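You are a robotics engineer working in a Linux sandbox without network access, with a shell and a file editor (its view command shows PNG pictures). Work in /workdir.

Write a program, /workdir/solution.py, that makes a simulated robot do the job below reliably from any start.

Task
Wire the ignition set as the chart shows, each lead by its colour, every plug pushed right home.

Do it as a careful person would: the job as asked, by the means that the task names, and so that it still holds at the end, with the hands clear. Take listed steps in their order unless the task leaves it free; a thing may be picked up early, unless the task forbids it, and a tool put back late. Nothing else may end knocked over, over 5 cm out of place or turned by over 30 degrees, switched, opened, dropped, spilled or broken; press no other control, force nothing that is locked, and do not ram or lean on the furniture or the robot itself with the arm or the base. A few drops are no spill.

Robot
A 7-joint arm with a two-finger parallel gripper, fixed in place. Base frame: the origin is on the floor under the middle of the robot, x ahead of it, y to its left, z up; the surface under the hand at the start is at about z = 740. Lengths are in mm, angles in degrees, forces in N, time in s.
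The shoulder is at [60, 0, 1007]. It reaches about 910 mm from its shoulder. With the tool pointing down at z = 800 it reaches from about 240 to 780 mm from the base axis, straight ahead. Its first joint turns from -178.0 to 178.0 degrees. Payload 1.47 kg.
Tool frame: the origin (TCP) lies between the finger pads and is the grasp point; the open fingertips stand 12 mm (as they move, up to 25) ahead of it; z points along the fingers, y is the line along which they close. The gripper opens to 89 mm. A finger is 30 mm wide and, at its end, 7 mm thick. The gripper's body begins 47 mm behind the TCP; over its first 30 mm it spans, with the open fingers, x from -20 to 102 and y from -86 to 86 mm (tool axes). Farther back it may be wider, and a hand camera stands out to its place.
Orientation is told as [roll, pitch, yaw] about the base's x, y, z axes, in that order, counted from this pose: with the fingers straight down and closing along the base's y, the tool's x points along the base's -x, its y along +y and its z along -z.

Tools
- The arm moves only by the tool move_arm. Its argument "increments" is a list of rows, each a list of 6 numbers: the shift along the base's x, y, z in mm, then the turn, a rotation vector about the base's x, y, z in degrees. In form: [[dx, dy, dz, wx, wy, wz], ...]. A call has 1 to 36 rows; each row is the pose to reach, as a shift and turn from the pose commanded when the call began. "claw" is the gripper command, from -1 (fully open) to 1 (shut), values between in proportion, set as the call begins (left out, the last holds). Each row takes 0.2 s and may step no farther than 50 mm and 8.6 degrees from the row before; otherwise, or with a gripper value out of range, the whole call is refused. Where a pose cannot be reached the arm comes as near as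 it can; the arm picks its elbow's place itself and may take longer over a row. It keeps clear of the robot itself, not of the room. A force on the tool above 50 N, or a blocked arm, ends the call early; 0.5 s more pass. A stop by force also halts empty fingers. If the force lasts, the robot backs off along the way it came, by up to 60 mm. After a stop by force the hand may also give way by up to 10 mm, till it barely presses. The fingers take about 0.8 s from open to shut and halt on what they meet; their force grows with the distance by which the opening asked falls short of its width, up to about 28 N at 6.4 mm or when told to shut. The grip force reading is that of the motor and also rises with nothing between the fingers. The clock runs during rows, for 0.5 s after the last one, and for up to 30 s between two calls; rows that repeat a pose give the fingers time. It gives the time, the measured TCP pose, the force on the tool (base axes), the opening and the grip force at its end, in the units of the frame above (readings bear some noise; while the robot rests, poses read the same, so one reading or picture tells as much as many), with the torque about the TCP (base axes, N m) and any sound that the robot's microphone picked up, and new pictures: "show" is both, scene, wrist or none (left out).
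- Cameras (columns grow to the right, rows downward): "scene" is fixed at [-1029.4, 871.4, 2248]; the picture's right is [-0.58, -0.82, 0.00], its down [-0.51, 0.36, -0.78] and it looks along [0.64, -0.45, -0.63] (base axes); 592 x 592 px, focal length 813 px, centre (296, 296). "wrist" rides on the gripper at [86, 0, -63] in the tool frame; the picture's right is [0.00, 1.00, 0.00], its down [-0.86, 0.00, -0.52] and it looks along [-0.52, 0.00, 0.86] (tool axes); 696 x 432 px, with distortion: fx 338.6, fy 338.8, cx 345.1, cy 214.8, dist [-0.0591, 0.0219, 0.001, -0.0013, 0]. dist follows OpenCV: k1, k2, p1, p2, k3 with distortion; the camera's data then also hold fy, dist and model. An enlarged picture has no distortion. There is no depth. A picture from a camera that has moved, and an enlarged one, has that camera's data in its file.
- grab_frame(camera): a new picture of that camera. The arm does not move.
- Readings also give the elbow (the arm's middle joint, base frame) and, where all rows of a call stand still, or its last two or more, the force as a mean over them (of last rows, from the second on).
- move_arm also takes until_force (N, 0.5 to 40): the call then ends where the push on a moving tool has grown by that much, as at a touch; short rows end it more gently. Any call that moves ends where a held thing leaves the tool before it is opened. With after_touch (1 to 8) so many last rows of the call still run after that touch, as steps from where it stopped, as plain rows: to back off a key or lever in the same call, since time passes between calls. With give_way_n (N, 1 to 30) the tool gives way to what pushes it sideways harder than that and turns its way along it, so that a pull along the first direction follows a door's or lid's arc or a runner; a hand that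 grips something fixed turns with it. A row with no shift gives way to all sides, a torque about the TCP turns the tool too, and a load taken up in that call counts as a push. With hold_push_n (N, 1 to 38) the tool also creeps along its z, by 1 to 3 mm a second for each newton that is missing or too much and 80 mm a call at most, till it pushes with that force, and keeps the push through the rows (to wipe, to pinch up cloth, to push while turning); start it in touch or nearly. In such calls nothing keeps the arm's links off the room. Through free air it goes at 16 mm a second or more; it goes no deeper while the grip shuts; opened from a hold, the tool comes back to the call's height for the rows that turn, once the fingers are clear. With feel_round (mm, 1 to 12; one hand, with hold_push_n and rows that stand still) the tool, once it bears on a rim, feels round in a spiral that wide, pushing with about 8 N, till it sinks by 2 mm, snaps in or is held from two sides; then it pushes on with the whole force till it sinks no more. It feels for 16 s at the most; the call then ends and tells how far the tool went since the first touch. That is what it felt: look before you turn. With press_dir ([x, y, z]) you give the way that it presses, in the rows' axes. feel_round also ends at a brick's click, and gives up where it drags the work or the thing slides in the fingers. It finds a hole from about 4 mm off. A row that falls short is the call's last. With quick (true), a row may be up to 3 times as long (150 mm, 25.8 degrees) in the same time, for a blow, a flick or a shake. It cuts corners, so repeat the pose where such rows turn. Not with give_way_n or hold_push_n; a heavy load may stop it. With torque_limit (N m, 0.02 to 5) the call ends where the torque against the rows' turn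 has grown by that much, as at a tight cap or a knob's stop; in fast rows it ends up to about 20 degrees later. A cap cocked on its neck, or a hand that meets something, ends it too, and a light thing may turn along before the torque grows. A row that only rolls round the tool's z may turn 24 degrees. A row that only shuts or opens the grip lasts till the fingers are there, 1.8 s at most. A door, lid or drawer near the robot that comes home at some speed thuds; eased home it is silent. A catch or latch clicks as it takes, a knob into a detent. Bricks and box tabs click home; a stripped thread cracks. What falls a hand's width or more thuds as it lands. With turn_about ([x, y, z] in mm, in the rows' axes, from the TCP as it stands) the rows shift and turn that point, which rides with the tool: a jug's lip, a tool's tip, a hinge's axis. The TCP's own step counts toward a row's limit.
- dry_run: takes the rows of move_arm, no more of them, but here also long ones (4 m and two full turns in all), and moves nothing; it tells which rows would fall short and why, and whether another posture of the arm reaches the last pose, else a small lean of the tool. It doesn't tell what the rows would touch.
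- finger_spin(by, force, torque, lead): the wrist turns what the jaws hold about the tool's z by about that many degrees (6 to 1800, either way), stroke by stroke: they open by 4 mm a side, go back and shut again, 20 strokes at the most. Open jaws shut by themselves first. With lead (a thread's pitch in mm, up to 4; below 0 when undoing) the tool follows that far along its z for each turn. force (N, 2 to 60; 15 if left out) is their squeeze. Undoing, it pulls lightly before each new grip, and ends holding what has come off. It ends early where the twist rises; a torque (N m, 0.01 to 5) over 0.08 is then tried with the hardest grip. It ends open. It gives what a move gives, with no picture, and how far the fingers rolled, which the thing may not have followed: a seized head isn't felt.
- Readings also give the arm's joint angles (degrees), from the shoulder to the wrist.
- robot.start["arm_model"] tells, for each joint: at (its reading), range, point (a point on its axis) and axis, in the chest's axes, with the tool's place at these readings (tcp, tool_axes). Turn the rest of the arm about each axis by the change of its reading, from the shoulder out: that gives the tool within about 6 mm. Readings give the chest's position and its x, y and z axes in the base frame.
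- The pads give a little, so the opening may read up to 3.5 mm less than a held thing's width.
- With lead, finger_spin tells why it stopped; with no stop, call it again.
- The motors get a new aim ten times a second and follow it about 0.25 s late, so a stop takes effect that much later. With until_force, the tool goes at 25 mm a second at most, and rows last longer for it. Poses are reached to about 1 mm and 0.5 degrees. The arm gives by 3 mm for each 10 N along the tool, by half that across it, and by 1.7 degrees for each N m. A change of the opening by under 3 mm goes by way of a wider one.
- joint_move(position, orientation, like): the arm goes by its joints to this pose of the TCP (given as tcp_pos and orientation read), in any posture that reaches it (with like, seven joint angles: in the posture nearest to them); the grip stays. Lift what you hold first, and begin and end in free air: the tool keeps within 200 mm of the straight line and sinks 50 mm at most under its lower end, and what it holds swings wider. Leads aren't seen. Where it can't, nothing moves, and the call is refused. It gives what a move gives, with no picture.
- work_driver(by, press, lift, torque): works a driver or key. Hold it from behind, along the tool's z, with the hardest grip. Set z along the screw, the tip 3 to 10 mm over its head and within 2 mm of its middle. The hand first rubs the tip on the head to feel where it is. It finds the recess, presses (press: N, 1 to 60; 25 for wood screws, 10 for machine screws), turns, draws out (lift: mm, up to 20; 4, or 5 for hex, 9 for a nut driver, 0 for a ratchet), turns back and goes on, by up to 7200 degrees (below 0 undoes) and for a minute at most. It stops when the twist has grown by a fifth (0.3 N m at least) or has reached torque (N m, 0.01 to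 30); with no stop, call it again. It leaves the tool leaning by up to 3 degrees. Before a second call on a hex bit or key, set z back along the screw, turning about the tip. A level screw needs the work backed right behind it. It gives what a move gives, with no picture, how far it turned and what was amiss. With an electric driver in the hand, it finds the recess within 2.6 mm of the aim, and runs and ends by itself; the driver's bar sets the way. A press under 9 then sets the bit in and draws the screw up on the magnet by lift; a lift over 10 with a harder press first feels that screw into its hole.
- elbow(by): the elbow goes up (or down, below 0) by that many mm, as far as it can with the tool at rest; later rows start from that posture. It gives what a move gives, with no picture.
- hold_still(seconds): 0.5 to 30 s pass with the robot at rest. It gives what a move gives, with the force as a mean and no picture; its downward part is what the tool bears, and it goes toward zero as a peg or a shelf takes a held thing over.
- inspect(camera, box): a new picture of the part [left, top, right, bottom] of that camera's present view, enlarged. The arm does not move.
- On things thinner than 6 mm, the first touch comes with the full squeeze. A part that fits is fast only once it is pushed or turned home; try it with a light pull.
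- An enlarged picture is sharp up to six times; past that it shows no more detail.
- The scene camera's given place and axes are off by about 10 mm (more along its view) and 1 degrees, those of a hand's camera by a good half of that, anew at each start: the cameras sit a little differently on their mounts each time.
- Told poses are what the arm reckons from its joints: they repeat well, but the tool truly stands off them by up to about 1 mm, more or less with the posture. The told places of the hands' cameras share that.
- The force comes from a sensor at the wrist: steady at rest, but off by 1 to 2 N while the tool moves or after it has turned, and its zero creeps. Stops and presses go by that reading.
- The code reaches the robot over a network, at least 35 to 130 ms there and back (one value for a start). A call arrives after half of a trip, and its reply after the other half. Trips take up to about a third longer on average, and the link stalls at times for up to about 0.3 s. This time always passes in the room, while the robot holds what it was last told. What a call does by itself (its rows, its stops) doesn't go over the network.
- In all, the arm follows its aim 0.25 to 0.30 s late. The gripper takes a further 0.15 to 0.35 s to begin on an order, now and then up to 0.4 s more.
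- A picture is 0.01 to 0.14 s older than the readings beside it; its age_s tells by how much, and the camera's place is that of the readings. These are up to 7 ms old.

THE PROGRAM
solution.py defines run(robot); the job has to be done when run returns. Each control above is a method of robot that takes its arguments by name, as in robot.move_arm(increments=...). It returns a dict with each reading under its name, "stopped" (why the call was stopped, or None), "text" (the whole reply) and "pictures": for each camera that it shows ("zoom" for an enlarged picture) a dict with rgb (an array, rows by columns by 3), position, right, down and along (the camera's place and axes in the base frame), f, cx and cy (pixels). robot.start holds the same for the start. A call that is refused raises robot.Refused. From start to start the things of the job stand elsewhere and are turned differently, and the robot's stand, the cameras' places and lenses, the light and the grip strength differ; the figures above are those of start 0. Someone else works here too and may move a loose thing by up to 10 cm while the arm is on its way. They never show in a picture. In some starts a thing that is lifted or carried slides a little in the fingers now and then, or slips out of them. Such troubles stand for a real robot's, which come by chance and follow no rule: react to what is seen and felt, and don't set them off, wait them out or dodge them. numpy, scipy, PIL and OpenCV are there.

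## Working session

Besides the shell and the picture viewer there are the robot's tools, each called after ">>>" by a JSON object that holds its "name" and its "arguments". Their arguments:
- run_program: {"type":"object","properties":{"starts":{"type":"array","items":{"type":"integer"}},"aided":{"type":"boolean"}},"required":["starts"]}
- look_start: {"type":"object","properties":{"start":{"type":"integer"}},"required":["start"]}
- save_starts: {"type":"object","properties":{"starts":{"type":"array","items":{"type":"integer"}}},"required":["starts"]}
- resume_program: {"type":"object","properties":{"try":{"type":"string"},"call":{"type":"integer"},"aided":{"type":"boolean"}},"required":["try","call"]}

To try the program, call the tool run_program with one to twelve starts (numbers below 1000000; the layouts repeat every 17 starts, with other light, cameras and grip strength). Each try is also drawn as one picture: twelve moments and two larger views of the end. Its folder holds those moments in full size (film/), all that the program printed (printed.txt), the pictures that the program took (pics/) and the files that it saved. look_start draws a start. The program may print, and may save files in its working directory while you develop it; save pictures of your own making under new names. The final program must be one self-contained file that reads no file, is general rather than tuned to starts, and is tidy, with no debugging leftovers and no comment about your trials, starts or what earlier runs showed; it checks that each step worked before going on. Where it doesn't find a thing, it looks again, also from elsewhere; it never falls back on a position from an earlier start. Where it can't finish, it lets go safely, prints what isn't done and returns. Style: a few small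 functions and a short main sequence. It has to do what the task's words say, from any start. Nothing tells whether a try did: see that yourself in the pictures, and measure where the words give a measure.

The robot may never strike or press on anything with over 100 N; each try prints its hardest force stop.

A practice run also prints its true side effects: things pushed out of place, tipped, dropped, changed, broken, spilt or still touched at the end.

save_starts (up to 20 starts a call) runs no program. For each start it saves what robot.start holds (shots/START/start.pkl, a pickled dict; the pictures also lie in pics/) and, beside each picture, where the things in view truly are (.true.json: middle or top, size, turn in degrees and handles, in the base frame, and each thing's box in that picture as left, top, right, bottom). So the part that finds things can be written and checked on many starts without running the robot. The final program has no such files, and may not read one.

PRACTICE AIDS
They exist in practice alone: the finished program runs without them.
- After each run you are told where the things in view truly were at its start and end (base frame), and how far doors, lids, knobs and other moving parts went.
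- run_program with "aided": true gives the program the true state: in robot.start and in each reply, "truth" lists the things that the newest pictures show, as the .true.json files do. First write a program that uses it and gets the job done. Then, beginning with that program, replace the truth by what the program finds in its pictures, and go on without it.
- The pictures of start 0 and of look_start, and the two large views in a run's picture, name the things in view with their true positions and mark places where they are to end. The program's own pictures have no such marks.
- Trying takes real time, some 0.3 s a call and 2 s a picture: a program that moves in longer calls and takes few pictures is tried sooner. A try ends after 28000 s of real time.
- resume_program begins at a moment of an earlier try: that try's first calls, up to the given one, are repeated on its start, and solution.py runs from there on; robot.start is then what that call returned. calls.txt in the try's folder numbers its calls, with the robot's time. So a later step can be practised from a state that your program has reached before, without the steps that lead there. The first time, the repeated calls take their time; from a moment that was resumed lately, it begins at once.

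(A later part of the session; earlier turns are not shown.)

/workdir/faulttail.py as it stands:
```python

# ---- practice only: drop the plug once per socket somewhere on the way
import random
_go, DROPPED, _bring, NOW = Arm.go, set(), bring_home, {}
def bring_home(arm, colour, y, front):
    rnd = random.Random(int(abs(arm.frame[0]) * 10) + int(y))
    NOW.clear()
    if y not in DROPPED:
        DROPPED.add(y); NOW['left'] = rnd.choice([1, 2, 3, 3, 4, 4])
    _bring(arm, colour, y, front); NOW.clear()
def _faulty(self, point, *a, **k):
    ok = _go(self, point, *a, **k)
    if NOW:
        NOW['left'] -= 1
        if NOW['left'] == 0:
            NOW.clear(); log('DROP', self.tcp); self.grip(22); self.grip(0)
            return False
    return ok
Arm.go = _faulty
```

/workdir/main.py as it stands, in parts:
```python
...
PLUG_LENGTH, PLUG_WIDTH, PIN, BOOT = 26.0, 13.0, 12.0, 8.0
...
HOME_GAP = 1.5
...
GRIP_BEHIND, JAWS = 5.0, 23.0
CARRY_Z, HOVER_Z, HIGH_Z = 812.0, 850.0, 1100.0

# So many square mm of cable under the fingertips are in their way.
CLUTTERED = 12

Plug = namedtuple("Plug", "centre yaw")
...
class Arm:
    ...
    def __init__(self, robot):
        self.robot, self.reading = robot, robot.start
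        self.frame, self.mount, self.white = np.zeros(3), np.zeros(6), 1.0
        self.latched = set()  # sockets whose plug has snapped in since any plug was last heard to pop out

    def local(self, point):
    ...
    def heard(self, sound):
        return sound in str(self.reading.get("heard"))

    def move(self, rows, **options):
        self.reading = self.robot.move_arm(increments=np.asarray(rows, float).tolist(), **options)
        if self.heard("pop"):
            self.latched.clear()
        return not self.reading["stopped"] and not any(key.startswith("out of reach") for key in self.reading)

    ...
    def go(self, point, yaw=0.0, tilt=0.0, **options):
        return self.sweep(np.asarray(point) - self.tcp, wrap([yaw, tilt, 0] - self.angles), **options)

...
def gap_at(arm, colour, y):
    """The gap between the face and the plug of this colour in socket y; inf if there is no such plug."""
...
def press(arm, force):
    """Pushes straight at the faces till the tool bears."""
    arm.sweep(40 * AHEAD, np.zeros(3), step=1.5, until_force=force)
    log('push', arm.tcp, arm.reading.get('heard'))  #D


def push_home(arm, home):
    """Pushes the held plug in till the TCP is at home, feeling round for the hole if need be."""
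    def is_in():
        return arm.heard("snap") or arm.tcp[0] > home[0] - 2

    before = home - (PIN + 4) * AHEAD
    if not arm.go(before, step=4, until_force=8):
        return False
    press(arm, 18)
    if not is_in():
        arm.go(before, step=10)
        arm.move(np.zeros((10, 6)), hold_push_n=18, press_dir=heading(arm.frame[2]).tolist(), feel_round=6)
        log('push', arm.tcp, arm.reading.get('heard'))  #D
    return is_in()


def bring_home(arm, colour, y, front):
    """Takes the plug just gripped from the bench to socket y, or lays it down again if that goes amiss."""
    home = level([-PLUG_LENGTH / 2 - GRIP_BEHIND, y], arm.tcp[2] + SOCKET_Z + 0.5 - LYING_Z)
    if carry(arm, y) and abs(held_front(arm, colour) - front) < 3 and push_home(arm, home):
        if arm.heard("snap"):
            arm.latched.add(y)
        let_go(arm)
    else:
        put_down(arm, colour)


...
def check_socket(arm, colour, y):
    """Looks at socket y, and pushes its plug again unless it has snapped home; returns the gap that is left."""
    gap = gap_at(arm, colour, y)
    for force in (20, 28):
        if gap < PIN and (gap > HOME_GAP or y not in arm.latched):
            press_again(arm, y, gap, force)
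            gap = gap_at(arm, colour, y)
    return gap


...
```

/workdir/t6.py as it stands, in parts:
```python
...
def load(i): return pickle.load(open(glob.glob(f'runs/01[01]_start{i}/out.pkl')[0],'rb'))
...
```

```bash
cd /workdir && cat build.py devtail.py summ.py && ls runs | tail -20 && grep -n "STOP" runs/021_start309/log.txt | head -40
```

```text
import sys
s=open('main.py').read()
if 'final' in sys.argv:
    s='\n'.join(l for l in s.split('\n') if not l.rstrip().endswith('#D'))
else:
    s+=open('devtail.py').read()
    if 'fault' in sys.argv: s+=open('faulttail.py').read()
open('solution.py','w').write(s); compile(s,'s','exec')


# ---- dev logging
import pickle, traceback
np.set_printoptions(precision=1, suppress=True, linewidth=250)
LOG, PICS, ARM = [], [], []
def log(*a):
    LOG.append('   . ' + ' '.join(f'{x:.2f}' if isinstance(x, (float, np.floating)) else str(x) for x in a))
class Spy:
    def __init__(s, robot): s.r, s.start, s.Refused, s.n = robot, robot.start, robot.Refused, 0
    def __getattr__(s, name):
        def call(**k):
            r = getattr(s.r, name)(**k); s.n += 1; a = ARM[0]
            opts = {x: y for x, y in k.items() if x not in ('increments', 'camera', 'press_dir')}
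            if name in ('grab_frame', 'inspect'):
                tr = [(t['name'].split()[0], a.local(np.array(t['centre'], float)), wrap(t.get('yaw', 0) + 90 - a.frame[2]), t.get('tilt')) for t in (r.get('truth') or {}).get('things', []) if t['name'].endswith('plug')] if isinstance(r.get('truth'), dict) else [(t['name'].split()[0], a.local(np.array(t['centre'], float)), wrap(t.get('yaw', 0) + 90 - a.frame[2]), t.get('tilt')) for t in (r.get('truth') or []) if t['name'].endswith('plug')]
                PICS.append(dict(n=s.n, pic=list(r['pictures'].values())[0], frame=a.frame.copy(), mount=a.mount.copy(), white=a.white, tcp=a.tcp, angles=a.angles, truth=tr, opening=a.reading['opening']))
                near = sorted(tr, key=lambda t: np.linalg.norm(t[1] - a.tcp))[:2 if name == 'grab_frame' else 1]
                LOG.append(f"{s.n} {name} #{len(PICS)-1} " + ' '.join(f'{c[0]}{p} y{y:.0f} t{t}' for c, p, y, t in near))
            elif 'tcp_pos' in r:
                ro, pi, ya = r['orientation']
                extra = {x: y for x, y in r.items() if x not in ('stopped','text','time_s','tcp_pos','orientation','wrist_force','moment','opening','finger_force','joint angles','elbow','chest position','chest axes','pictures','truth',"joints allow a turn about the tool's z of") and 'mean' not in x}
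                LOG.append(f"{s.n} t{r['time_s']:.0f} {name[:5]}{len(k.get('increments', []))} {' '.join(f'{x[:5]}={y:.2g}' if isinstance(y,float) else f'{x[:5]}={y}' for x, y in opts.items())} -> {a.local(np.array(r['tcp_pos']))} y{wrap(ya - a.frame[2]):.0f} t{-pi:.0f} F{turn(-a.frame[2]).apply(r['wrist_force']).round().astype(int)} o{r['opening']:.1f} J{np.round(r['joint angles']).astype(int)} {('STOP ' + str(r['stopped'])[:70]) if r['stopped'] else ''} {extra or ''}")
            if s.n % 10 == 0: open('log.txt', 'w').write('\n'.join(LOG) + '\n')
            return r
        return call
_init = Arm.__init__
def _new(self, robot):
    _init(self, robot); ARM[:] = [self]
Arm.__init__ = _new
_run = run
def run(robot):
    try:
        _run(Spy(robot))
    except Exception:
        print(traceback.format_exc()[-900:])
    finally:
        import re
        open('log.txt', 'w').write('\n'.join(re.sub(r'\[ +', '[', re.sub(r'(?<=\S)  +', ' ', l)) for l in LOG) + '\n')
        for p in PICS:
            p['pic'] = dict(p['pic']); p['pic']['rgb'] = cv2.imencode('.png', p['pic']['rgb'])[1]
        pickle.dump(PICS, open('out.pkl', 'wb'))
import sys,glob,re
for d in sorted(glob.glob(f'runs/{sys.argv[1]}_start*')):
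    if not glob.glob(d+'/log.txt'): continue
    L=open(d+'/log.txt').read().split('\n'); out=[]; held=[]; gaps=[]; n=0
    for i,l in enumerate(L):
        m=re.match(r'(\d+) ',l)
        if m: n=m[1]
        if '. draw' in l: out.append('D'+(lambda c:f'(c{c})' if int(c)>11 else '')(l.split()[-1]))
        elif '. clutter' in l: out.append('P'+(f'(c{l.split()[-1]})' if int(l.split()[-1])>11 else '')); held=[]
        elif 'claw=1 ' in l:
            o=float(re.search(r' o(\d+\.\d)',l)[1])
            if not(3<o<4.3 or 12.5<o<13.5): out.append(f'o{o}@{n}')
        elif '. held' in l:
            held.append([float(x) for x in re.search(r'\[(.*)\]',l)[1].split()])
            if len(held)>=2:
                dd=[round(b-a,1) for a,b in zip(*held[-2:])]
                if abs(dd[1])>1: out.append(f'SLID{dd}@{n}')
        elif '. push' in l: out.append('ok' if 'snap' in l else 'MISS'+re.search(r'\[.*\]',l)[0]+f'@{n}')
        elif '. gap' in l: gaps.append(float(l.split()[4]))
        elif '. DROP' in l: out.append('|DROP'+l.split('[')[1].split()[0]+'@'+n)
        elif '. heap' in l: out.append('H'+str(l.count('array')))
        elif '. putdown' in l: out.append('PD'+l.split()[-1])
        elif 'REFUSED' in l: out.append('REFUSED@'+n)
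        elif 'joint0' in l: out.append('J')
        if 'PINCHED' in l: out.append('PINCHED@'+n)
        if 'out of reach' in l: out.append('SHORT@'+n)
        if 'heard' in l and 'snap' not in l: out.append(re.search(r"'heard': '([^']*)",l)[1]+'@'+n)
        if 'STOP' in l and 'until=' not in l and 'hold_' not in l: out.append('STOP@'+n)
    print(d.split('start')[1],' '.join(out),'| gaps',len(gaps),min(gaps or [0]),max(gaps or [0]), open(d+'/printed.txt').read().strip()[-300:])
016_start118
017_start118
018_start118
018_start135
018_start201
018_start204
018_start207
018_start212
019_start301
019_start302
019_start303
019_start306
020_start306
020_start309
020_start311
020_start317
021_start306
021_start309
021_start311
021_start317
39:28 t45 move_14 until=4 -> [-49.1 213.1 765.1] y23 t-0 F[0 0 0] o23.2 J[49 14 -10 138 5 28 -169] STOP stopped in row 14: the force on the tool changed by as much as was ask {'stopped in row 14': "the force on the tool changed by as much as was asked; the commanded pose now lies on the row's line, as far along as the tool got"}
84:63 t100 move_13 until=4 -> [-78.2 155.7 765.1] y-11 t-0 F[0 0 0] o22.4 J[48 6 -14 150 4 24 -138] STOP stopped in row 13: the force on the tool changed by as much as was ask {'stopped in row 13': "the force on the tool changed by as much as was asked; the commanded pose now lies on the row's line, as far along as the tool got"}
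113:86 t137 move_28 until=18 -> [-17.5 142.7 796. ] y0 t-1 F[-2 2 0] o12.7 J[47 8 -19 140 5 33 -157] STOP stopped in row 19: the force on the tool changed by as much as was ask {'heard': 'snap', 'stopped in row 19': "the force on the tool changed by as much as was asked; the commanded pose now lies on the row's line, as far along as the tool got"}
157:118 t186 move_14 until=4 -> [-74.6 91.8 765.1] y-25 t0 F[0 0 0] o23.6 J[48 2 -24 156 2 22 -132] STOP stopped in row 14: the force on the tool changed by as much as was ask {'stopped in row 14': "the force on the tool changed by as much as was asked; the commanded pose now lies on the row's line, as far along as the tool got"}
186:141 t226 move_28 until=18 -> [-24.2 54.5 795.8] y0 t-1 F[-3 1 4] o12.7 J[54 2 -38 148 4 32 -168] STOP stopped in row 14: the force on the tool changed by as much as was ask {'stopped in row 14': "the force on the tool changed by as much as was asked; the commanded pose now lies on the row's line, as far along as the tool got"}
189:143 t230 move_10 hold_=18 feel_=6 -> [-18.9 54.9 795.9] y0 t-1 F[2 0 -3] o12.7 J[53 3 -37 146 5 32 -169] STOP stopped in row 10: it sank and bears again, or is held from two sides; {'the tool went since the first touch': [6.5, 1.1, 2.4], 'stopped in row 10': 'it sank and bears again, or is held from two sides; the commanded pose is now the measured one'}
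200:152 t244 move_28 until=20 -> [-20. 54.5 795.4] y0 t-0 F[-2 3 0] o12.7 J[51 2 -35 148 3 30 -167] STOP stopped in row 9: the force on the tool changed by as much as was aske {'heard': 'snap', 'stopped in row 9': "the force on the tool changed by as much as was asked; the commanded pose now lies on the row's line, as far along as the tool got"}
217:165 t271 move_14 until=4 -> [-124.7 -248.4 765.2] y54 t-0 F[0 0 1] o23.2 J[6 0 -43 158 -1 22 89] STOP stopped in row 14: the force on the tool changed by as much as was ask {'stopped in row 14': "the force on the tool changed by as much as was asked; the commanded pose now lies on the row's line, as far along as the tool got"}
221:169 t277 move_8 until=5 -> [-127.7 -248.8 775.3] y54 t-0 F[2 0 0] o3.2 J[4 -3 -43 158 -6 24 93] STOP stopped in row 2: the force on the tool changed by as much as was aske {'stopped in row 2': "the force on the tool changed by as much as was asked; the commanded pose now lies on the row's line, as far along as the tool got"}
231:177 t292 move_13 until=4 -> [-129.4 -248.5 765.3] y58 t-0 F[0 0 0] o23.6 J[5 -1 -43 158 -1 22 85] STOP stopped in row 13: the force on the tool changed by as much as was ask {'stopped in row 13': "the force on the tool changed by as much as was asked; the commanded pose now lies on the row's line, as far along as the tool got"}
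235:181 t297 move_6 until=5 -> [-132.6 -249.2 774.5] y58 t-0 F[3 0 0] o3.2 J[3 -4 -44 159 -7 24 88] STOP stopped in row 2: the force on the tool changed by as much as was aske {'stopped in row 2': "the force on the tool changed by as much as was asked; the commanded pose now lies on the row's line, as far along as the tool got"}
245:189 t313 move_14 until=4 -> [-133.7 -245.5 765.2] y65 t-0 F[0 1 1] o22.8 J[4 -2 -43 159 -3 22 79] STOP stopped in row 14: the force on the tool changed by as much as was ask {'stopped in row 14': "the force on the tool changed by as much as was asked; the commanded pose now lies on the row's line, as far along as the tool got"}
249:193 t318 move_6 until=5 -> [-136.9 -246.2 774.8] y65 t-0 F[3 0 0] o3.2 J[2 -5 -43 160 -8 24 82] STOP stopped in row 2: the force on the tool changed by as much as was aske {'stopped in row 2': "the force on the tool changed by as much as was asked; the commanded pose now lies on the row's line, as far along as the tool got"}
259:201 t334 move_14 until=4 -> [-139.1 -248.8 765.3] y79 t-0 F[0 0 0] o23.2 J[4 -2 -44 160 -4 22 65] STOP stopped in row 14: the force on the tool changed by as much as was ask {'stopped in row 14': "the force on the tool changed by as much as was asked; the commanded pose now lies on the row's line, as far along as the tool got"}
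263:205 t340 move_6 until=5 -> [-145.6 -249. 774.9] y79 t-0 F[2 0 0] o3.2 J[1 -6 -44 161 -11 24 68] STOP stopped in row 2: the force on the tool changed by as much as was aske {'stopped in row 2': "the force on the tool changed by as much as was asked; the commanded pose now lies on the row's line, as far along as the tool got"}
273:213 t356 move_13 until=4 -> [-143.6 -244.6 765.1] y87 t0 F[0 0 1] o23.2 J[3 -4 -44 161 -6 22 58] STOP stopped in row 13: the force on the tool changed by as much as was ask {'stopped in row 13': "the force on the tool changed by as much as was asked; the commanded pose now lies on the row's line, as far along as the tool got"}
277:217 t362 move_6 until=5 -> [-149.5 -245.9 774.7] y87 t-0 F[3 0 0] o3.2 J[0 -8 -43 162 -12 23 62] STOP stopped in row 2: the force on the tool changed by as much as was aske {'stopped in row 2': "the force on the tool changed by as much as was asked; the commanded pose now lies on the row's line, as far along as the tool got"}
287:225 t377 move_14 until=4 -> [-63.8 -298.6 765.2] y-21 t-0 F[0 0 1] o22.4 J[-17 12 -20 142 10 27 156] STOP stopped in row 14: the force on the tool changed by as much as was ask {'stopped in row 14': "the force on the tool changed by as much as was asked; the commanded pose now lies on the row's line, as far along as the tool got"}
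340:268 t451 move_28 until=18 -> [-19.6 18.9 795.7] y0 t-0 F[-1 1 0] o13.1 J[-82 -24 95 146 41 40 160] STOP stopped in row 15: the force on the tool changed by as much as was ask {'heard': 'snap', 'stopped in row 15': "the force on the tool changed by as much as was asked; the commanded pose now lies on the row's line, as far along as the tool got"}
386:302 t502 move_13 until=4 -> [-120.6 -185.5 765.4] y33 t-0 F[0 0 1] o23.6 J[-54 -5 28 163 6 22 115] STOP stopped in row 13: the force on the tool changed by as much as was ask {'stopped in row 13': "the force on the tool changed by as much as was asked; the commanded pose now lies on the row's line, as far along as the tool got"}
415:325 t538 move_28 until=18 -> [-20.7 -141. 801.4] y0 t-0 F[-1 0 0] o13.1 J[-55 1 41 147 -2 32 166] STOP stopped in row 15: the force on the tool changed by as much as was ask {'stopped in row 15': "the force on the tool changed by as much as was asked; the commanded pose now lies on the row's line, as far along as the tool got"}
418:327 t543 move_10 hold_=18 feel_=6 -> [-19.2 -141.3 802.5] y-0 t-4 F[-1 0 0] o13.1 J[-54 4 40 144 -4 37 169] STOP stopped in row 10: it sank and bears again, or is held from two sides; {'the tool went since the first touch': [6.1, 1.4, 3.4], 'stopped in row 10': 'it sank and bears again, or is held from two sides; the commanded pose is now the measured one'}
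429:336 t557 move_28 until=20 -> [-19.4 -141.3 794.9] y-0 t-1 F[-2 3 2] o12.7 J[-53 3 38 147 -3 32 168] STOP stopped in row 10: the force on the tool changed by as much as was ask {'heard': 'snap', 'stopped in row 10': "the force on the tool changed by as much as was asked; the commanded pose now lies on the row's line, as far along as the tool got"}
472:368 t608 move_13 until=4 -> [-87.8 -83.7 765.4] y35 t-0 F[0 0 0] o22.8 J[-18 -5 11 164 2 21 137] STOP stopped in row 13: the force on the tool changed by as much as was ask {'stopped in row 13': "the force on the tool changed by as much as was asked; the commanded pose now lies on the row's line, as far along as the tool got"}
505:393 t648 move_28 until=18 -> [-25.4 -53.4 796.9] y0 t0 F[1 1 2] o13.1 J[-66 -3 66 151 6 30 174] STOP stopped in row 7: the force on the tool changed by as much as was aske {'stopped in row 7': "the force on the tool changed by as much as was asked; the commanded pose now lies on the row's line, as far along as the tool got"}
508:395 t653 move_10 hold_=18 feel_=6 -> [-15.8 -53.6 797.9] y-0 t-5 F[-10 1 7] o12.7 J[-107 -10 107 144 18 39 165] STOP stopped in row 10: the force on the tool passed its limit at 54 N (the {'the tool went since the first touch': [9.8, 0.9, 3.7], 'heard': 'snap', 'stops so far': '1, the hardest at 54 N', 'stopped in row 10': 'the force on the tool passed its limit at 54 N (the readings are from after the stop); the commanded pose is now the measured one'}
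529:408 t682 move_14 until=4 -> [8.1 253. 765.3] y-63 t0 F[0 0 0] o22.8 J[12 26 26 122 -20 35 -66] STOP stopped in row 14: the force on the tool changed by as much as was ask {'stops so far': '1, the hardest at 54 N', 'stopped in row 14': "the force on the tool changed by as much as was asked; the commanded pose now lies on the row's line, as far along as the tool got"}
546:420 t707 move_14 until=4 -> [-28.6 220.4 765.1] y-5 t0 F[0 0 0] o22.8 J[10 19 26 134 -16 30 -127] STOP stopped in row 14: the force on the tool changed by as much as was ask {'stops so far': '1, the hardest at 54 N', 'stopped in row 14': "the force on the tool changed by as much as was asked; the commanded pose now lies on the row's line, as far along as the tool got"}
610:466 t779 move_28 until=18 -> [-17. 182.9 795.5] y0 t-0 F[-1 1 -1] o12.7 J[6 12 26 136 -9 34 -142] STOP stopped in row 19: the force on the tool changed by as much as was ask {'heard': 'snap', 'stops so far': '1, the hardest at 54 N', 'stopped in row 19': "the force on the tool changed by as much as was asked; the commanded pose now lies on the row's line, as far along as the tool got"}
651:495 t822 move_11 until=4 -> [-109.5 -48.1 772.6] y0 t0 F[0 0 1] o13.1 J[12 -11 -14 168 -6 23 -176] STOP stopped in row 10: the force on the tool changed by as much as was ask {'stops so far': '1, the hardest at 54 N', 'stopped in row 10': "the force on the tool changed by as much as was asked; the commanded pose now lies on the row's line, as far along as the tool got"}
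681:513 t847 move_10 until=4 -> [-67. 2.9 780.7] y-37 t0 F[1 0 3] o23.6 J[20 -5 -12 159 -2 25 -133] STOP stopped in row 7: the force on the tool changed by as much as was aske {'stops so far': '1, the hardest at 54 N', 'stopped in row 7': "the force on the tool changed by as much as was asked; the commanded pose now lies on the row's line, as far along as the tool got"}
695:522 t863 move_14 until=4 -> [-102.9 30.4 765.2] y-54 t-0 F[0 0 0] o22.8 J[20 -6 -6 165 -1 21 -111] STOP stopped in row 14: the force on the tool changed by as much as was ask {'stops so far': '1, the hardest at 54 N', 'stopped in row 14': "the force on the tool changed by as much as was asked; the commanded pose now lies on the row's line, as far along as the tool got"}
726:545 t902 move_28 until=18 -> [-22.4 -17.6 795.5] y0 t-0 F[2 0 -5] o12.7 J[82 -1 -78 150 -1 30 -175] STOP stopped in row 12: the force on the tool changed by as much as was ask {'stops so far': '1, the hardest at 54 N', 'stopped in row 12': "the force on the tool changed by as much as was asked; the commanded pose now lies on the row's line, as far along as the tool got"}
729:547 t908 move_10 hold_=18 feel_=6 -> [-16.1 -16.8 795.9] y-0 t-2 F[-1 0 0] o12.7 J[17 2 -13 147 1 33 -176] STOP stopped in row 10: it sank and bears again, or is held from two sides; {'the tool went since the first touch': [6.2, 0.2, 0.6], 'heard': 'snap', 'stops so far': '1, the hardest at 54 N', 'stopped in row 10': 'it sank and bears again, or is held from two sides; the commanded pose is now the measured one'}
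```

```bash
cd /workdir && sed -n 495,516p runs/021_start309/log.txt | cut -c1-330; echo; grep -n "gap yellow -54" -B1 runs/021_start309/log.txt | cut -c1-200; ls runs/021_start309; sed -n 346,374p main.py
```

```text
385 t636 move_4 claw=1 -> [-103.9 -56.2 766.1] y75 t0 F[0 0 0] o13.1 J[-7 -8 6 167 2 21 101] 
386 inspect #67 y[-103.9 -53. 748. ] y76 t82
   . held [-4. 23.9] 280 
387 t638 move_5 -> [-104.4 -56. 812.4] y75 t0 F[0 0 0] o13.1 J[-6 -20 5 166 3 34 101] 
388 t641 move_11 -> [-104.7 -56. 811.6] y-0 t0 F[0 1 -1] o13.1 J[-17 -20 18 166 11 34 170] 
389 t642 move_3 -> [-74.5 -54.3 812.4] y-0 t0 F[0 1 -1] o13.1 J[-19 -14 19 160 8 33 172] 
390 t644 move_3 -> [-45.1 -53.8 811.4] y-0 t0 F[0 1 0] o13.1 J[-21 -8 20 155 5 33 175] 
391 inspect #68 y[-41.9 -54. 793. ] y-0 t82
   . held [-4.1 24.4] 210 
392 t646 move_6 until=8 -> [-34.2 -53.4 796.2] y0 t0 F[0 0 0] o13.1 J[-41 -4 41 153 5 30 175] 
393 t648 move_28 until=18 -> [-25.4 -53.4 796.9] y0 t0 F[1 1 2] o13.1 J[-66 -3 66 151 6 30 174] STOP stopped in row 7: the force on the tool changed by as much as was aske {'stopped in row 7': "the force on the tool changed by as much as was asked; the commanded pose now lies on the row's line, as far along as the tool got"}
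   . push [-25.4 -53.4 796.9] None
394 t649 move_2 -> [-34.4 -54.5 794.7] y-0 t-0 F[0 0 0] o13.1 J[-65 -5 65 153 9 30 172] 
395 t653 move_10 hold_=18 feel_=6 -> [-15.8 -53.6 797.9] y-0 t-5 F[-10 1 7] o12.7 J[-107 -10 107 144 18 39 165] STOP stopped in row 10: the force on the tool passed its limit at 54 N (the {'the tool went since the first touch': [9.8, 0.9, 3.7], 'heard': 'snap', 'stops so far': '1, the hardest at 54 N', 'stopped in row 10': 'the 
   . push [-15.8 -53.6 797.9] snap
396 t656 move_4 claw=0.48 -> [-15.7 -52.2 797.9] y0 t-5 F[-3 3 0] o22.4 J[-107 -10 106 145 18 39 165] {'stops so far': '1, the hardest at 54 N'}
397 t657 move_3 -> [-14.6 -53.9 849.3] y-0 t-4 F[0 0 0] o22.8 J[-75 -16 73 142 22 50 162] {'stops so far': '1, the hardest at 54 N'}
398 t658 move_2 -> [-14.4 -53.7 850.3] y-0 t-5 F[0 0 0] o22.8 J[-75 -16 73 142 22 50 162] {'stops so far': '1, the hardest at 54 N'}
399 t660 move_2 -> [-20.4 -53.8 859.9] y-0 t-0 F[0 0 0] o22.8 J[-66 -23 65 146 28 48 157] {'stops so far': '1, the hardest at 54 N'}
400 inspect #69 y[-15.9 -53. 777. ] y-0 t87
   . gap yellow -54.00 0.13 -0.38 -0.19
401 t661 move_2 claw=-1 -> [-20.3 -53.7 859.9] y-0 t-0 F[0 0 0] o88.3 J[-66 -23 65 146 28 48 157] {'stops so far': '1, the hardest at 54 N'}

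514-400 inspect #69 y[-15.9 -53. 777. ] y-0 t87
515:   . gap yellow -54.00 0.13 -0.38 -0.19
--
743-558 inspect #99 y[-15.9 -53. 777. ] y-0 t88
744:   . gap yellow -54.00 0.12 -0.11 -0.46
calls.txt
film
film.png
log.txt
out.pkl
pics
printed.txt
solution.py
    half = np.array([PLUG_LENGTH, PLUG_WIDTH, PLUG_WIDTH]) / 2 - 1.5
    return (corners[:, None] * (half + 1.5 * leans / np.linalg.norm(leans, axis=1)[:, None])).reshape(-1, 3)


BODY = body_points()
COMPASS = np.array([heading(yaw) for yaw in range(0, 360, 15)]).T


def outline_errors(view, outline, centre, yaw, tilt=0.0):
    """How far a body in this pose would stand out of an outline, all the way round."""
    shadow = view.behind(centre + turn(yaw, tilt).apply(BODY), outline[0, 2])
    return (shadow @ COMPASS).max(axis=0) - (outline @ COMPASS).max(axis=0)


def blobs(view, colour, centre, half, step):
    """Outlines, on the level of centre, of patches of this colour that are thicker than a cable."""
    places = grid(centre, AHEAD, LEFT, (half, half), step)
    rgb = view.sample(places)
    mask = coloured(rgb, colour).astype(np.uint8)
    disc = cv2.getStructuringElement(cv2.MORPH_ELLIPSE, (int(9 / step) | 1,) * 2)
    covered = cv2.dilate(other_colours(rgb, colour).astype(np.uint8), np.ones((int(3 / step) | 1,) * 2, np.uint8))
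    mask |= cv2.morphologyEx(mask, cv2.MORPH_CLOSE, disc) & covered
    thick = cv2.morphologyEx(mask, cv2.MORPH_OPEN, disc)
    mask &= cv2.dilate(thick, np.ones((3, 3), np.uint8), iterations=int(1.5 / step))
    outlines, _ = cv2.findContours(mask, cv2.RETR_EXTERNAL, cv2.CHAIN_APPROX_SIMPLE)
    return [places[o[:, 0, 1], o[:, 0, 0]] for o in outlines if 200 < cv2.contourArea(o) * step ** 2 < 1200]


def boot_shade(view, plug):
```

```bash
cd /workdir && python - <<'E'
import pickle
s=pickle.load(open('shots/0/start.pkl','rb'))
import pprint
pprint.pprint(s['arm_model'],width=160)
E
for r in 014 015 016 018; do python summ.py $r | cut -c1-260; done
```

```text
{'at': [29.68, 1.12, 4.52, 107.9, -0.09, 70.96, -145.76],
 'axis': [[0.0, 0.0, 1.0],
          [-0.4952, 0.8688, 0.0],
          [0.017, 0.0097, 0.9998],
          [-0.5621, 0.8271, 0.0015],
          [0.7817, 0.5318, -0.3259],
          [-0.5625, 0.8268, 0.0],
          [0.0004, 0.0002, -1.0]],
 'point': [[60.0, 0.0, 0.0], [60.0, 0.0, 0.0], [65.0, 2.8, 292.9], [108.4, 32.3, 291.9], [397.1, 228.6, 253.6], [397.1, 228.6, 253.6], [459.9, 271.4, 156.6]],
 'range': [[-175.0, 175.0], [-116.0, 118.0], [-175.0, 175.0], [-3.0, 181.0], [-175.0, 175.0], [-95.0, 178.0], [-175.0, 175.0]],
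 'slides': [False, False, False, False, False, False, False],
 'tcp': [460.0, 271.4, 6.8],
 'tool_axes': [[-1.0, 0.0001, -0.0004], [0.0001, 1.0, 0.0002], [0.0004, 0.0002, -1.0]]}
11 J P MISS[-0.6 1. -1. ]@39 P SLID[-7.5, -9.5]@68 P ok D D P ok J D D D P ok P SLID[-1.4, -1.3]@220 ok P ok P ok | gaps 15 -1.4 2.34 
12 J D P SLID[3.2, -1.2]@49 ok P ok D P(c160) ok D D P ok P ok P ok P ok | gaps 14 -0.68 0.01 
13 J D D P ok P(c96) ok D D P ok D P P(c111) ok P ok D P ok P ok | gaps 14 -0.47 0.55 
16 J D P ok P(c21) ok J D D P(c53) ok J D D D P P(c221) MISS[-6.4 -0.5 -3.3]@207 ok P ok D D P ok P ok | gaps 14 -0.87 0.12 
5 J P ok P SLID[0.1, 1.1]@57 ok J D P ok J P ok P ok D D P ok D P ok | gaps 14 -0.53 0.5 
8 J J D P ok D o2.7@69 P ok D P ok P ok P ok J P ok P SLID[0.6, 1.1]@215 ok | gaps 14 -1.0 0.8 
1 J D P ok P ok D P ok P ok P ok D P MISS[-22.5 182.5 793. ]@185 ok D P ok | gaps 14 -1.28 0.27 
10 J D(c20) D P ok P(c165) ok D P ok J D P SLID[-0.6, 1.4]@153 ok P SLID[-0.3, -1.4]@175 ok D P ok P ok | gaps 14 -0.6 0.44 
15 J D D P(c38) ok P ok D P ok P ok P ok D P ok P ok | gaps 14 -0.47 -0.2 
2 J P ok P ok D P ok P ok P ok J D P ok P ok | gaps 14 -0.88 0.15 
4 J D P ok P ok D P ok J D P ok P ok D P ok J P ok | gaps 14 -1.25 -0.49 
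6 J D P ok P(c30) ok D P ok J P ok P MISS[-24.8 -52.1 796.3]@154 ok J D P ok P ok | gaps 14 -1.24 0.05 
9 J D P ok P ok D P ok D D P ok P ok D D P SLID[0.3, 1.4]@221 ok D P ok | gaps 14 -0.36 0.91 
102 J D P ok P(c80) ok D D P ok P ok P ok D D D P ok P ok | gaps 14 -1.05 0.19 
105 J D P ok P ok D P(c53) D SHORT@113 J P(c136) D P(c146) ok P ok P ok D D P ok P ok | gaps 14 -0.7 0.08 
107 J P ok P ok J D P ok J P ok P ok D D o3.0@170 P ok D P ok | gaps 14 -0.64 0.14 
109 J D D P ok P ok J D D P ok J D P ok P ok P ok D P ok | gaps 14 -0.82 0.44 
110 J J D P ok D o2.7@65 P ok D P ok P ok P ok J P ok P SLID[-1.9, -1.1]@213 ok | gaps 14 -1.81 0.75 
113 J P ok P ok D P ok J D D D P ok P ok P ok P SLID[-0.2, 1.2]@227 ok | gaps 14 -1.18 0.09 
114 J D P ok P ok D P(c168) SLID[1.5, 1.1]@107 ok D D P ok P ok P ok P ok | gaps 14 -0.84 -0.06 
115 J J D D P ok P(c70) ok D D P ok D P ok P ok D P ok P ok | gaps 14 -0.93 -0.1 
116 J J D D P ok P ok D D P(c176) ok P ok P ok D P ok P ok | gaps 14 -0.65 0.11 
118 J D P ok P(c20) ok J D P(c122) ok J D J D D P ok P ok J J | gaps 20 -0.59 0.45 Not done: no yellow plug is home in socket 7 from the left.
Not done: no yellow plug is home in socket 6 from the left.
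118 J D P ok P(c15) ok J D P(c153) ok J D H2 D D P ok P ok D D P ok P ok | gaps 14 -0.37 0.51 
135 J D P ok P ok J D D P(c61) ok J D D D P ok P ok J D D P ok P ok | gaps 14 -1.05 -0.22 
201 J J D D P ok D P SLID[-1.4, -1.2]@96 ok D D P(c168) ok P ok P ok D P ok P ok | gaps 14 -0.76 0.02 
204 J D P ok P(c85) ok D D P ok P ok P ok D D D P ok P ok | gaps 14 -0.6 0.16 
207 J D P ok P ok D D D D o2.9@122 P ok P MISS[-24.5 -140.4 795.3]@165 ok P SLID[-1.0, -1.2]@187 MISS[-23.7 -52.6 795.4]@189 ok D D P ok P ok | gaps 14 -0.97 -0.23 
212 J J D P ok D o2.7@65 P ok D P ok P ok P ok J P ok P ok | gaps 14 -0.47 0.08 
```

```bash
cd /workdir && for d in runs/021_start*; do echo $d; grep -B1 "\. gap" $d/log.txt | grep -v "^--" | paste - - | sed -E 's/^[0-9]+ inspect #[0-9]+ //; s/ +\. gap/ gap/' | tail -7 | cut -c1-110; done
```

```text
runs/021_start306
y[-12.2 -141.3 776. ] y-0 t90	 gap yellow -142.00 -0.44 -2.24 -1.55
y[-13.1 -53.3 777. ] y-0 t87	 gap yellow -54.00 -0.85 -0.24 -0.30
r[-12.1 -17.3 776. ] y-0 t89	 gap red -18.00 -0.65 -0.28 -0.01
g[-12.1 18.7 776. ] y1 t90	 gap green 18.00 -0.12 -0.25 -0.03
b[-13.1 54.7 777. ] y-0 t87	 gap blue 54.00 -0.15 -0.49 0.20
b[-12. 142.7 776. ] y-0 t90	 gap blue 142.00 0.11 -0.01 -0.03
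r[-12. 182.7 776. ] y-0 t90	 gap red 182.00 -0.40 -0.25 0.21
runs/021_start309
y[-14. -141. 776.] y-0 t90	 gap yellow -142.00 -0.36 -1.86 -1.96
y[-15.9 -53. 777. ] y-0 t88	 gap yellow -54.00 0.12 -0.11 -0.46
r[-14.9 -17. 777. ] y-0 t87	 gap red -18.00 -0.61 -0.64 0.07
g[-14.9 19. 774. ] y1 t95	 gap green 18.00 0.90 -0.12 -0.20
b[-14.9 55. 777. ] y-0 t88	 gap blue 54.00 -0.62 -0.65 0.07
b[-13.8 143. 776. ] y-0 t90	 gap blue 142.00 -0.13 -0.38 0.06
r[-13.8 183. 776. ] y1 t90	 gap red 182.00 -0.09 0.14 -0.21
runs/021_start311
b[-12.9 55.7 776. ] y0 t91	 gap blue 54.00 0.30 0.62 -0.66
b[-12.9 55.7 776. ] y0 t91	 gap blue 54.00 0.29 0.43 -0.72
b[-12.9 55.7 776. ] y0 t91	 gap blue 54.00 0.08 0.41 -0.45
b[-13.7 144.1 776. ] y0 t91	 gap blue 142.00 0.80 0.38 -0.67
b[-13.7 144.1 776. ] y0 t90	 gap blue 142.00 0.52 0.40 -0.45
b[-13.7 144.1 776. ] y0 t91	 gap blue 142.00 0.52 0.41 -0.45
r[-13.8 183.7 776. ] y1 t90	 gap red 182.00 0.83 0.64 -0.68
runs/021_start317
y[-11.8 -142.1 776. ] y-0 t90	 gap yellow -142.00 -0.45 -2.49 -2.31
y[-11.8 -54.1 775. ] y-0 t92	 gap yellow -54.00 0.33 -0.50 -0.04
r[-11.7 -18.1 776. ] y-0 t90	 gap red -18.00 -0.42 -0.75 0.20
g[-11.7 17.9 776. ] y-0 t90	 gap green 18.00 0.35 -0.22 0.17
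b[-12.7 53.9 777. ] y-1 t88	 gap blue 54.00 -0.61 -0.74 0.20
b[-11.6 141.9 776. ] y-0 t90	 gap blue 142.00 -0.19 -0.00 -0.29
r[-11.6 181.9 776. ] y-0 t90	 gap red 182.00 -0.35 -0.23 -0.06
```

```bash
cd /workdir && cp main.py main_021.py && python - <<'E'
s=open('main.py').read()
def rep(a,b):
    global s
    assert s.count(a)==1,(a,s.count(a))
    s=s.replace(a,b)
rep('''        self.latched = set()  # sockets whose plug has snapped in since any plug was last heard to pop out
''','''        self.firm = set()  # sockets whose plug was pushed right home since any plug was last heard to pop out
''')
rep("self.latched.clear()","self.firm.clear()")
rep('''def push_home(arm, home):
    """Pushes the held plug in till the TCP is at home, feeling round for the hole if need be."""
''','''def push_home(arm, y, home):
    """Pushes the held plug into socket y till the TCP is at home, feeling round for the hole if need be."""
''')
rep('''    press(arm, 18)
    if not is_in():
        arm.go(before, step=10)
        arm.move(np.zeros((10, 6)), hold_push_n=18, press_dir''','''    press(arm, PUSH)
    if arm.heard("snap"):
        arm.firm.add(y)
    if not is_in():
        arm.go(before, step=10)
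        arm.move(np.zeros((10, 6)), hold_push_n=PUSH, press_dir''')
rep('''and push_home(arm, home):
        if arm.heard("snap"):
            arm.latched.add(y)
''','''and push_home(arm, y, home):
''')
rep('''            if arm.heard("snap"):
                arm.latched.add(y)
''','''            if arm.heard("snap") or force == HARD_PUSH:
                arm.firm.add(y)
''')
rep('''    """Looks at socket y, and pushes its plug again unless it has snapped home; returns the gap that is left."""
    gap = gap_at(arm, colour, y)
    for force in (20, 28):
        if gap < PIN and (gap > HOME_GAP or y not in arm.latched):''','''    """Looks at socket y, and pushes its plug again unless it is firmly home; returns the gap that is left."""
    gap = gap_at(arm, colour, y)
    for force in (PUSH, HARD_PUSH):
        if gap < PIN and (gap > HOME_GAP or y not in arm.firm):''')
rep('''CARRY_Z, HOVER_Z, HIGH_Z = 812.0, 850.0, 1100.0
''','''CARRY_Z, HOVER_Z, HIGH_Z = 812.0, 850.0, 1100.0

# The forces with which a plug is pushed in.
PUSH, HARD_PUSH = 18.0, 28.0
''')
open('main.py','w').write(s)
E
grep -n latched main.py faulttail.py; cat faulttail.py; python build.py
```

```text
# ---- practice only: drop the plug once per socket somewhere on the way
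import random
_go, DROPPED, _bring, NOW = Arm.go, set(), bring_home, {}
def bring_home(arm, colour, y, front):
    rnd = random.Random(int(abs(arm.frame[0]) * 10) + int(y))
    NOW.clear()
    if y not in DROPPED:
        DROPPED.add(y); NOW['left'] = rnd.choice([1, 2, 3, 3, 4, 4])
    _bring(arm, colour, y, front); NOW.clear()
def _faulty(self, point, *a, **k):
    ok = _go(self, point, *a, **k)
    if NOW:
        NOW['left'] -= 1
        if NOW['left'] == 0:
            NOW.clear(); log('DROP', self.tcp); self.grip(22); self.grip(0)
            return False
    return ok
Arm.go = _faulty
```

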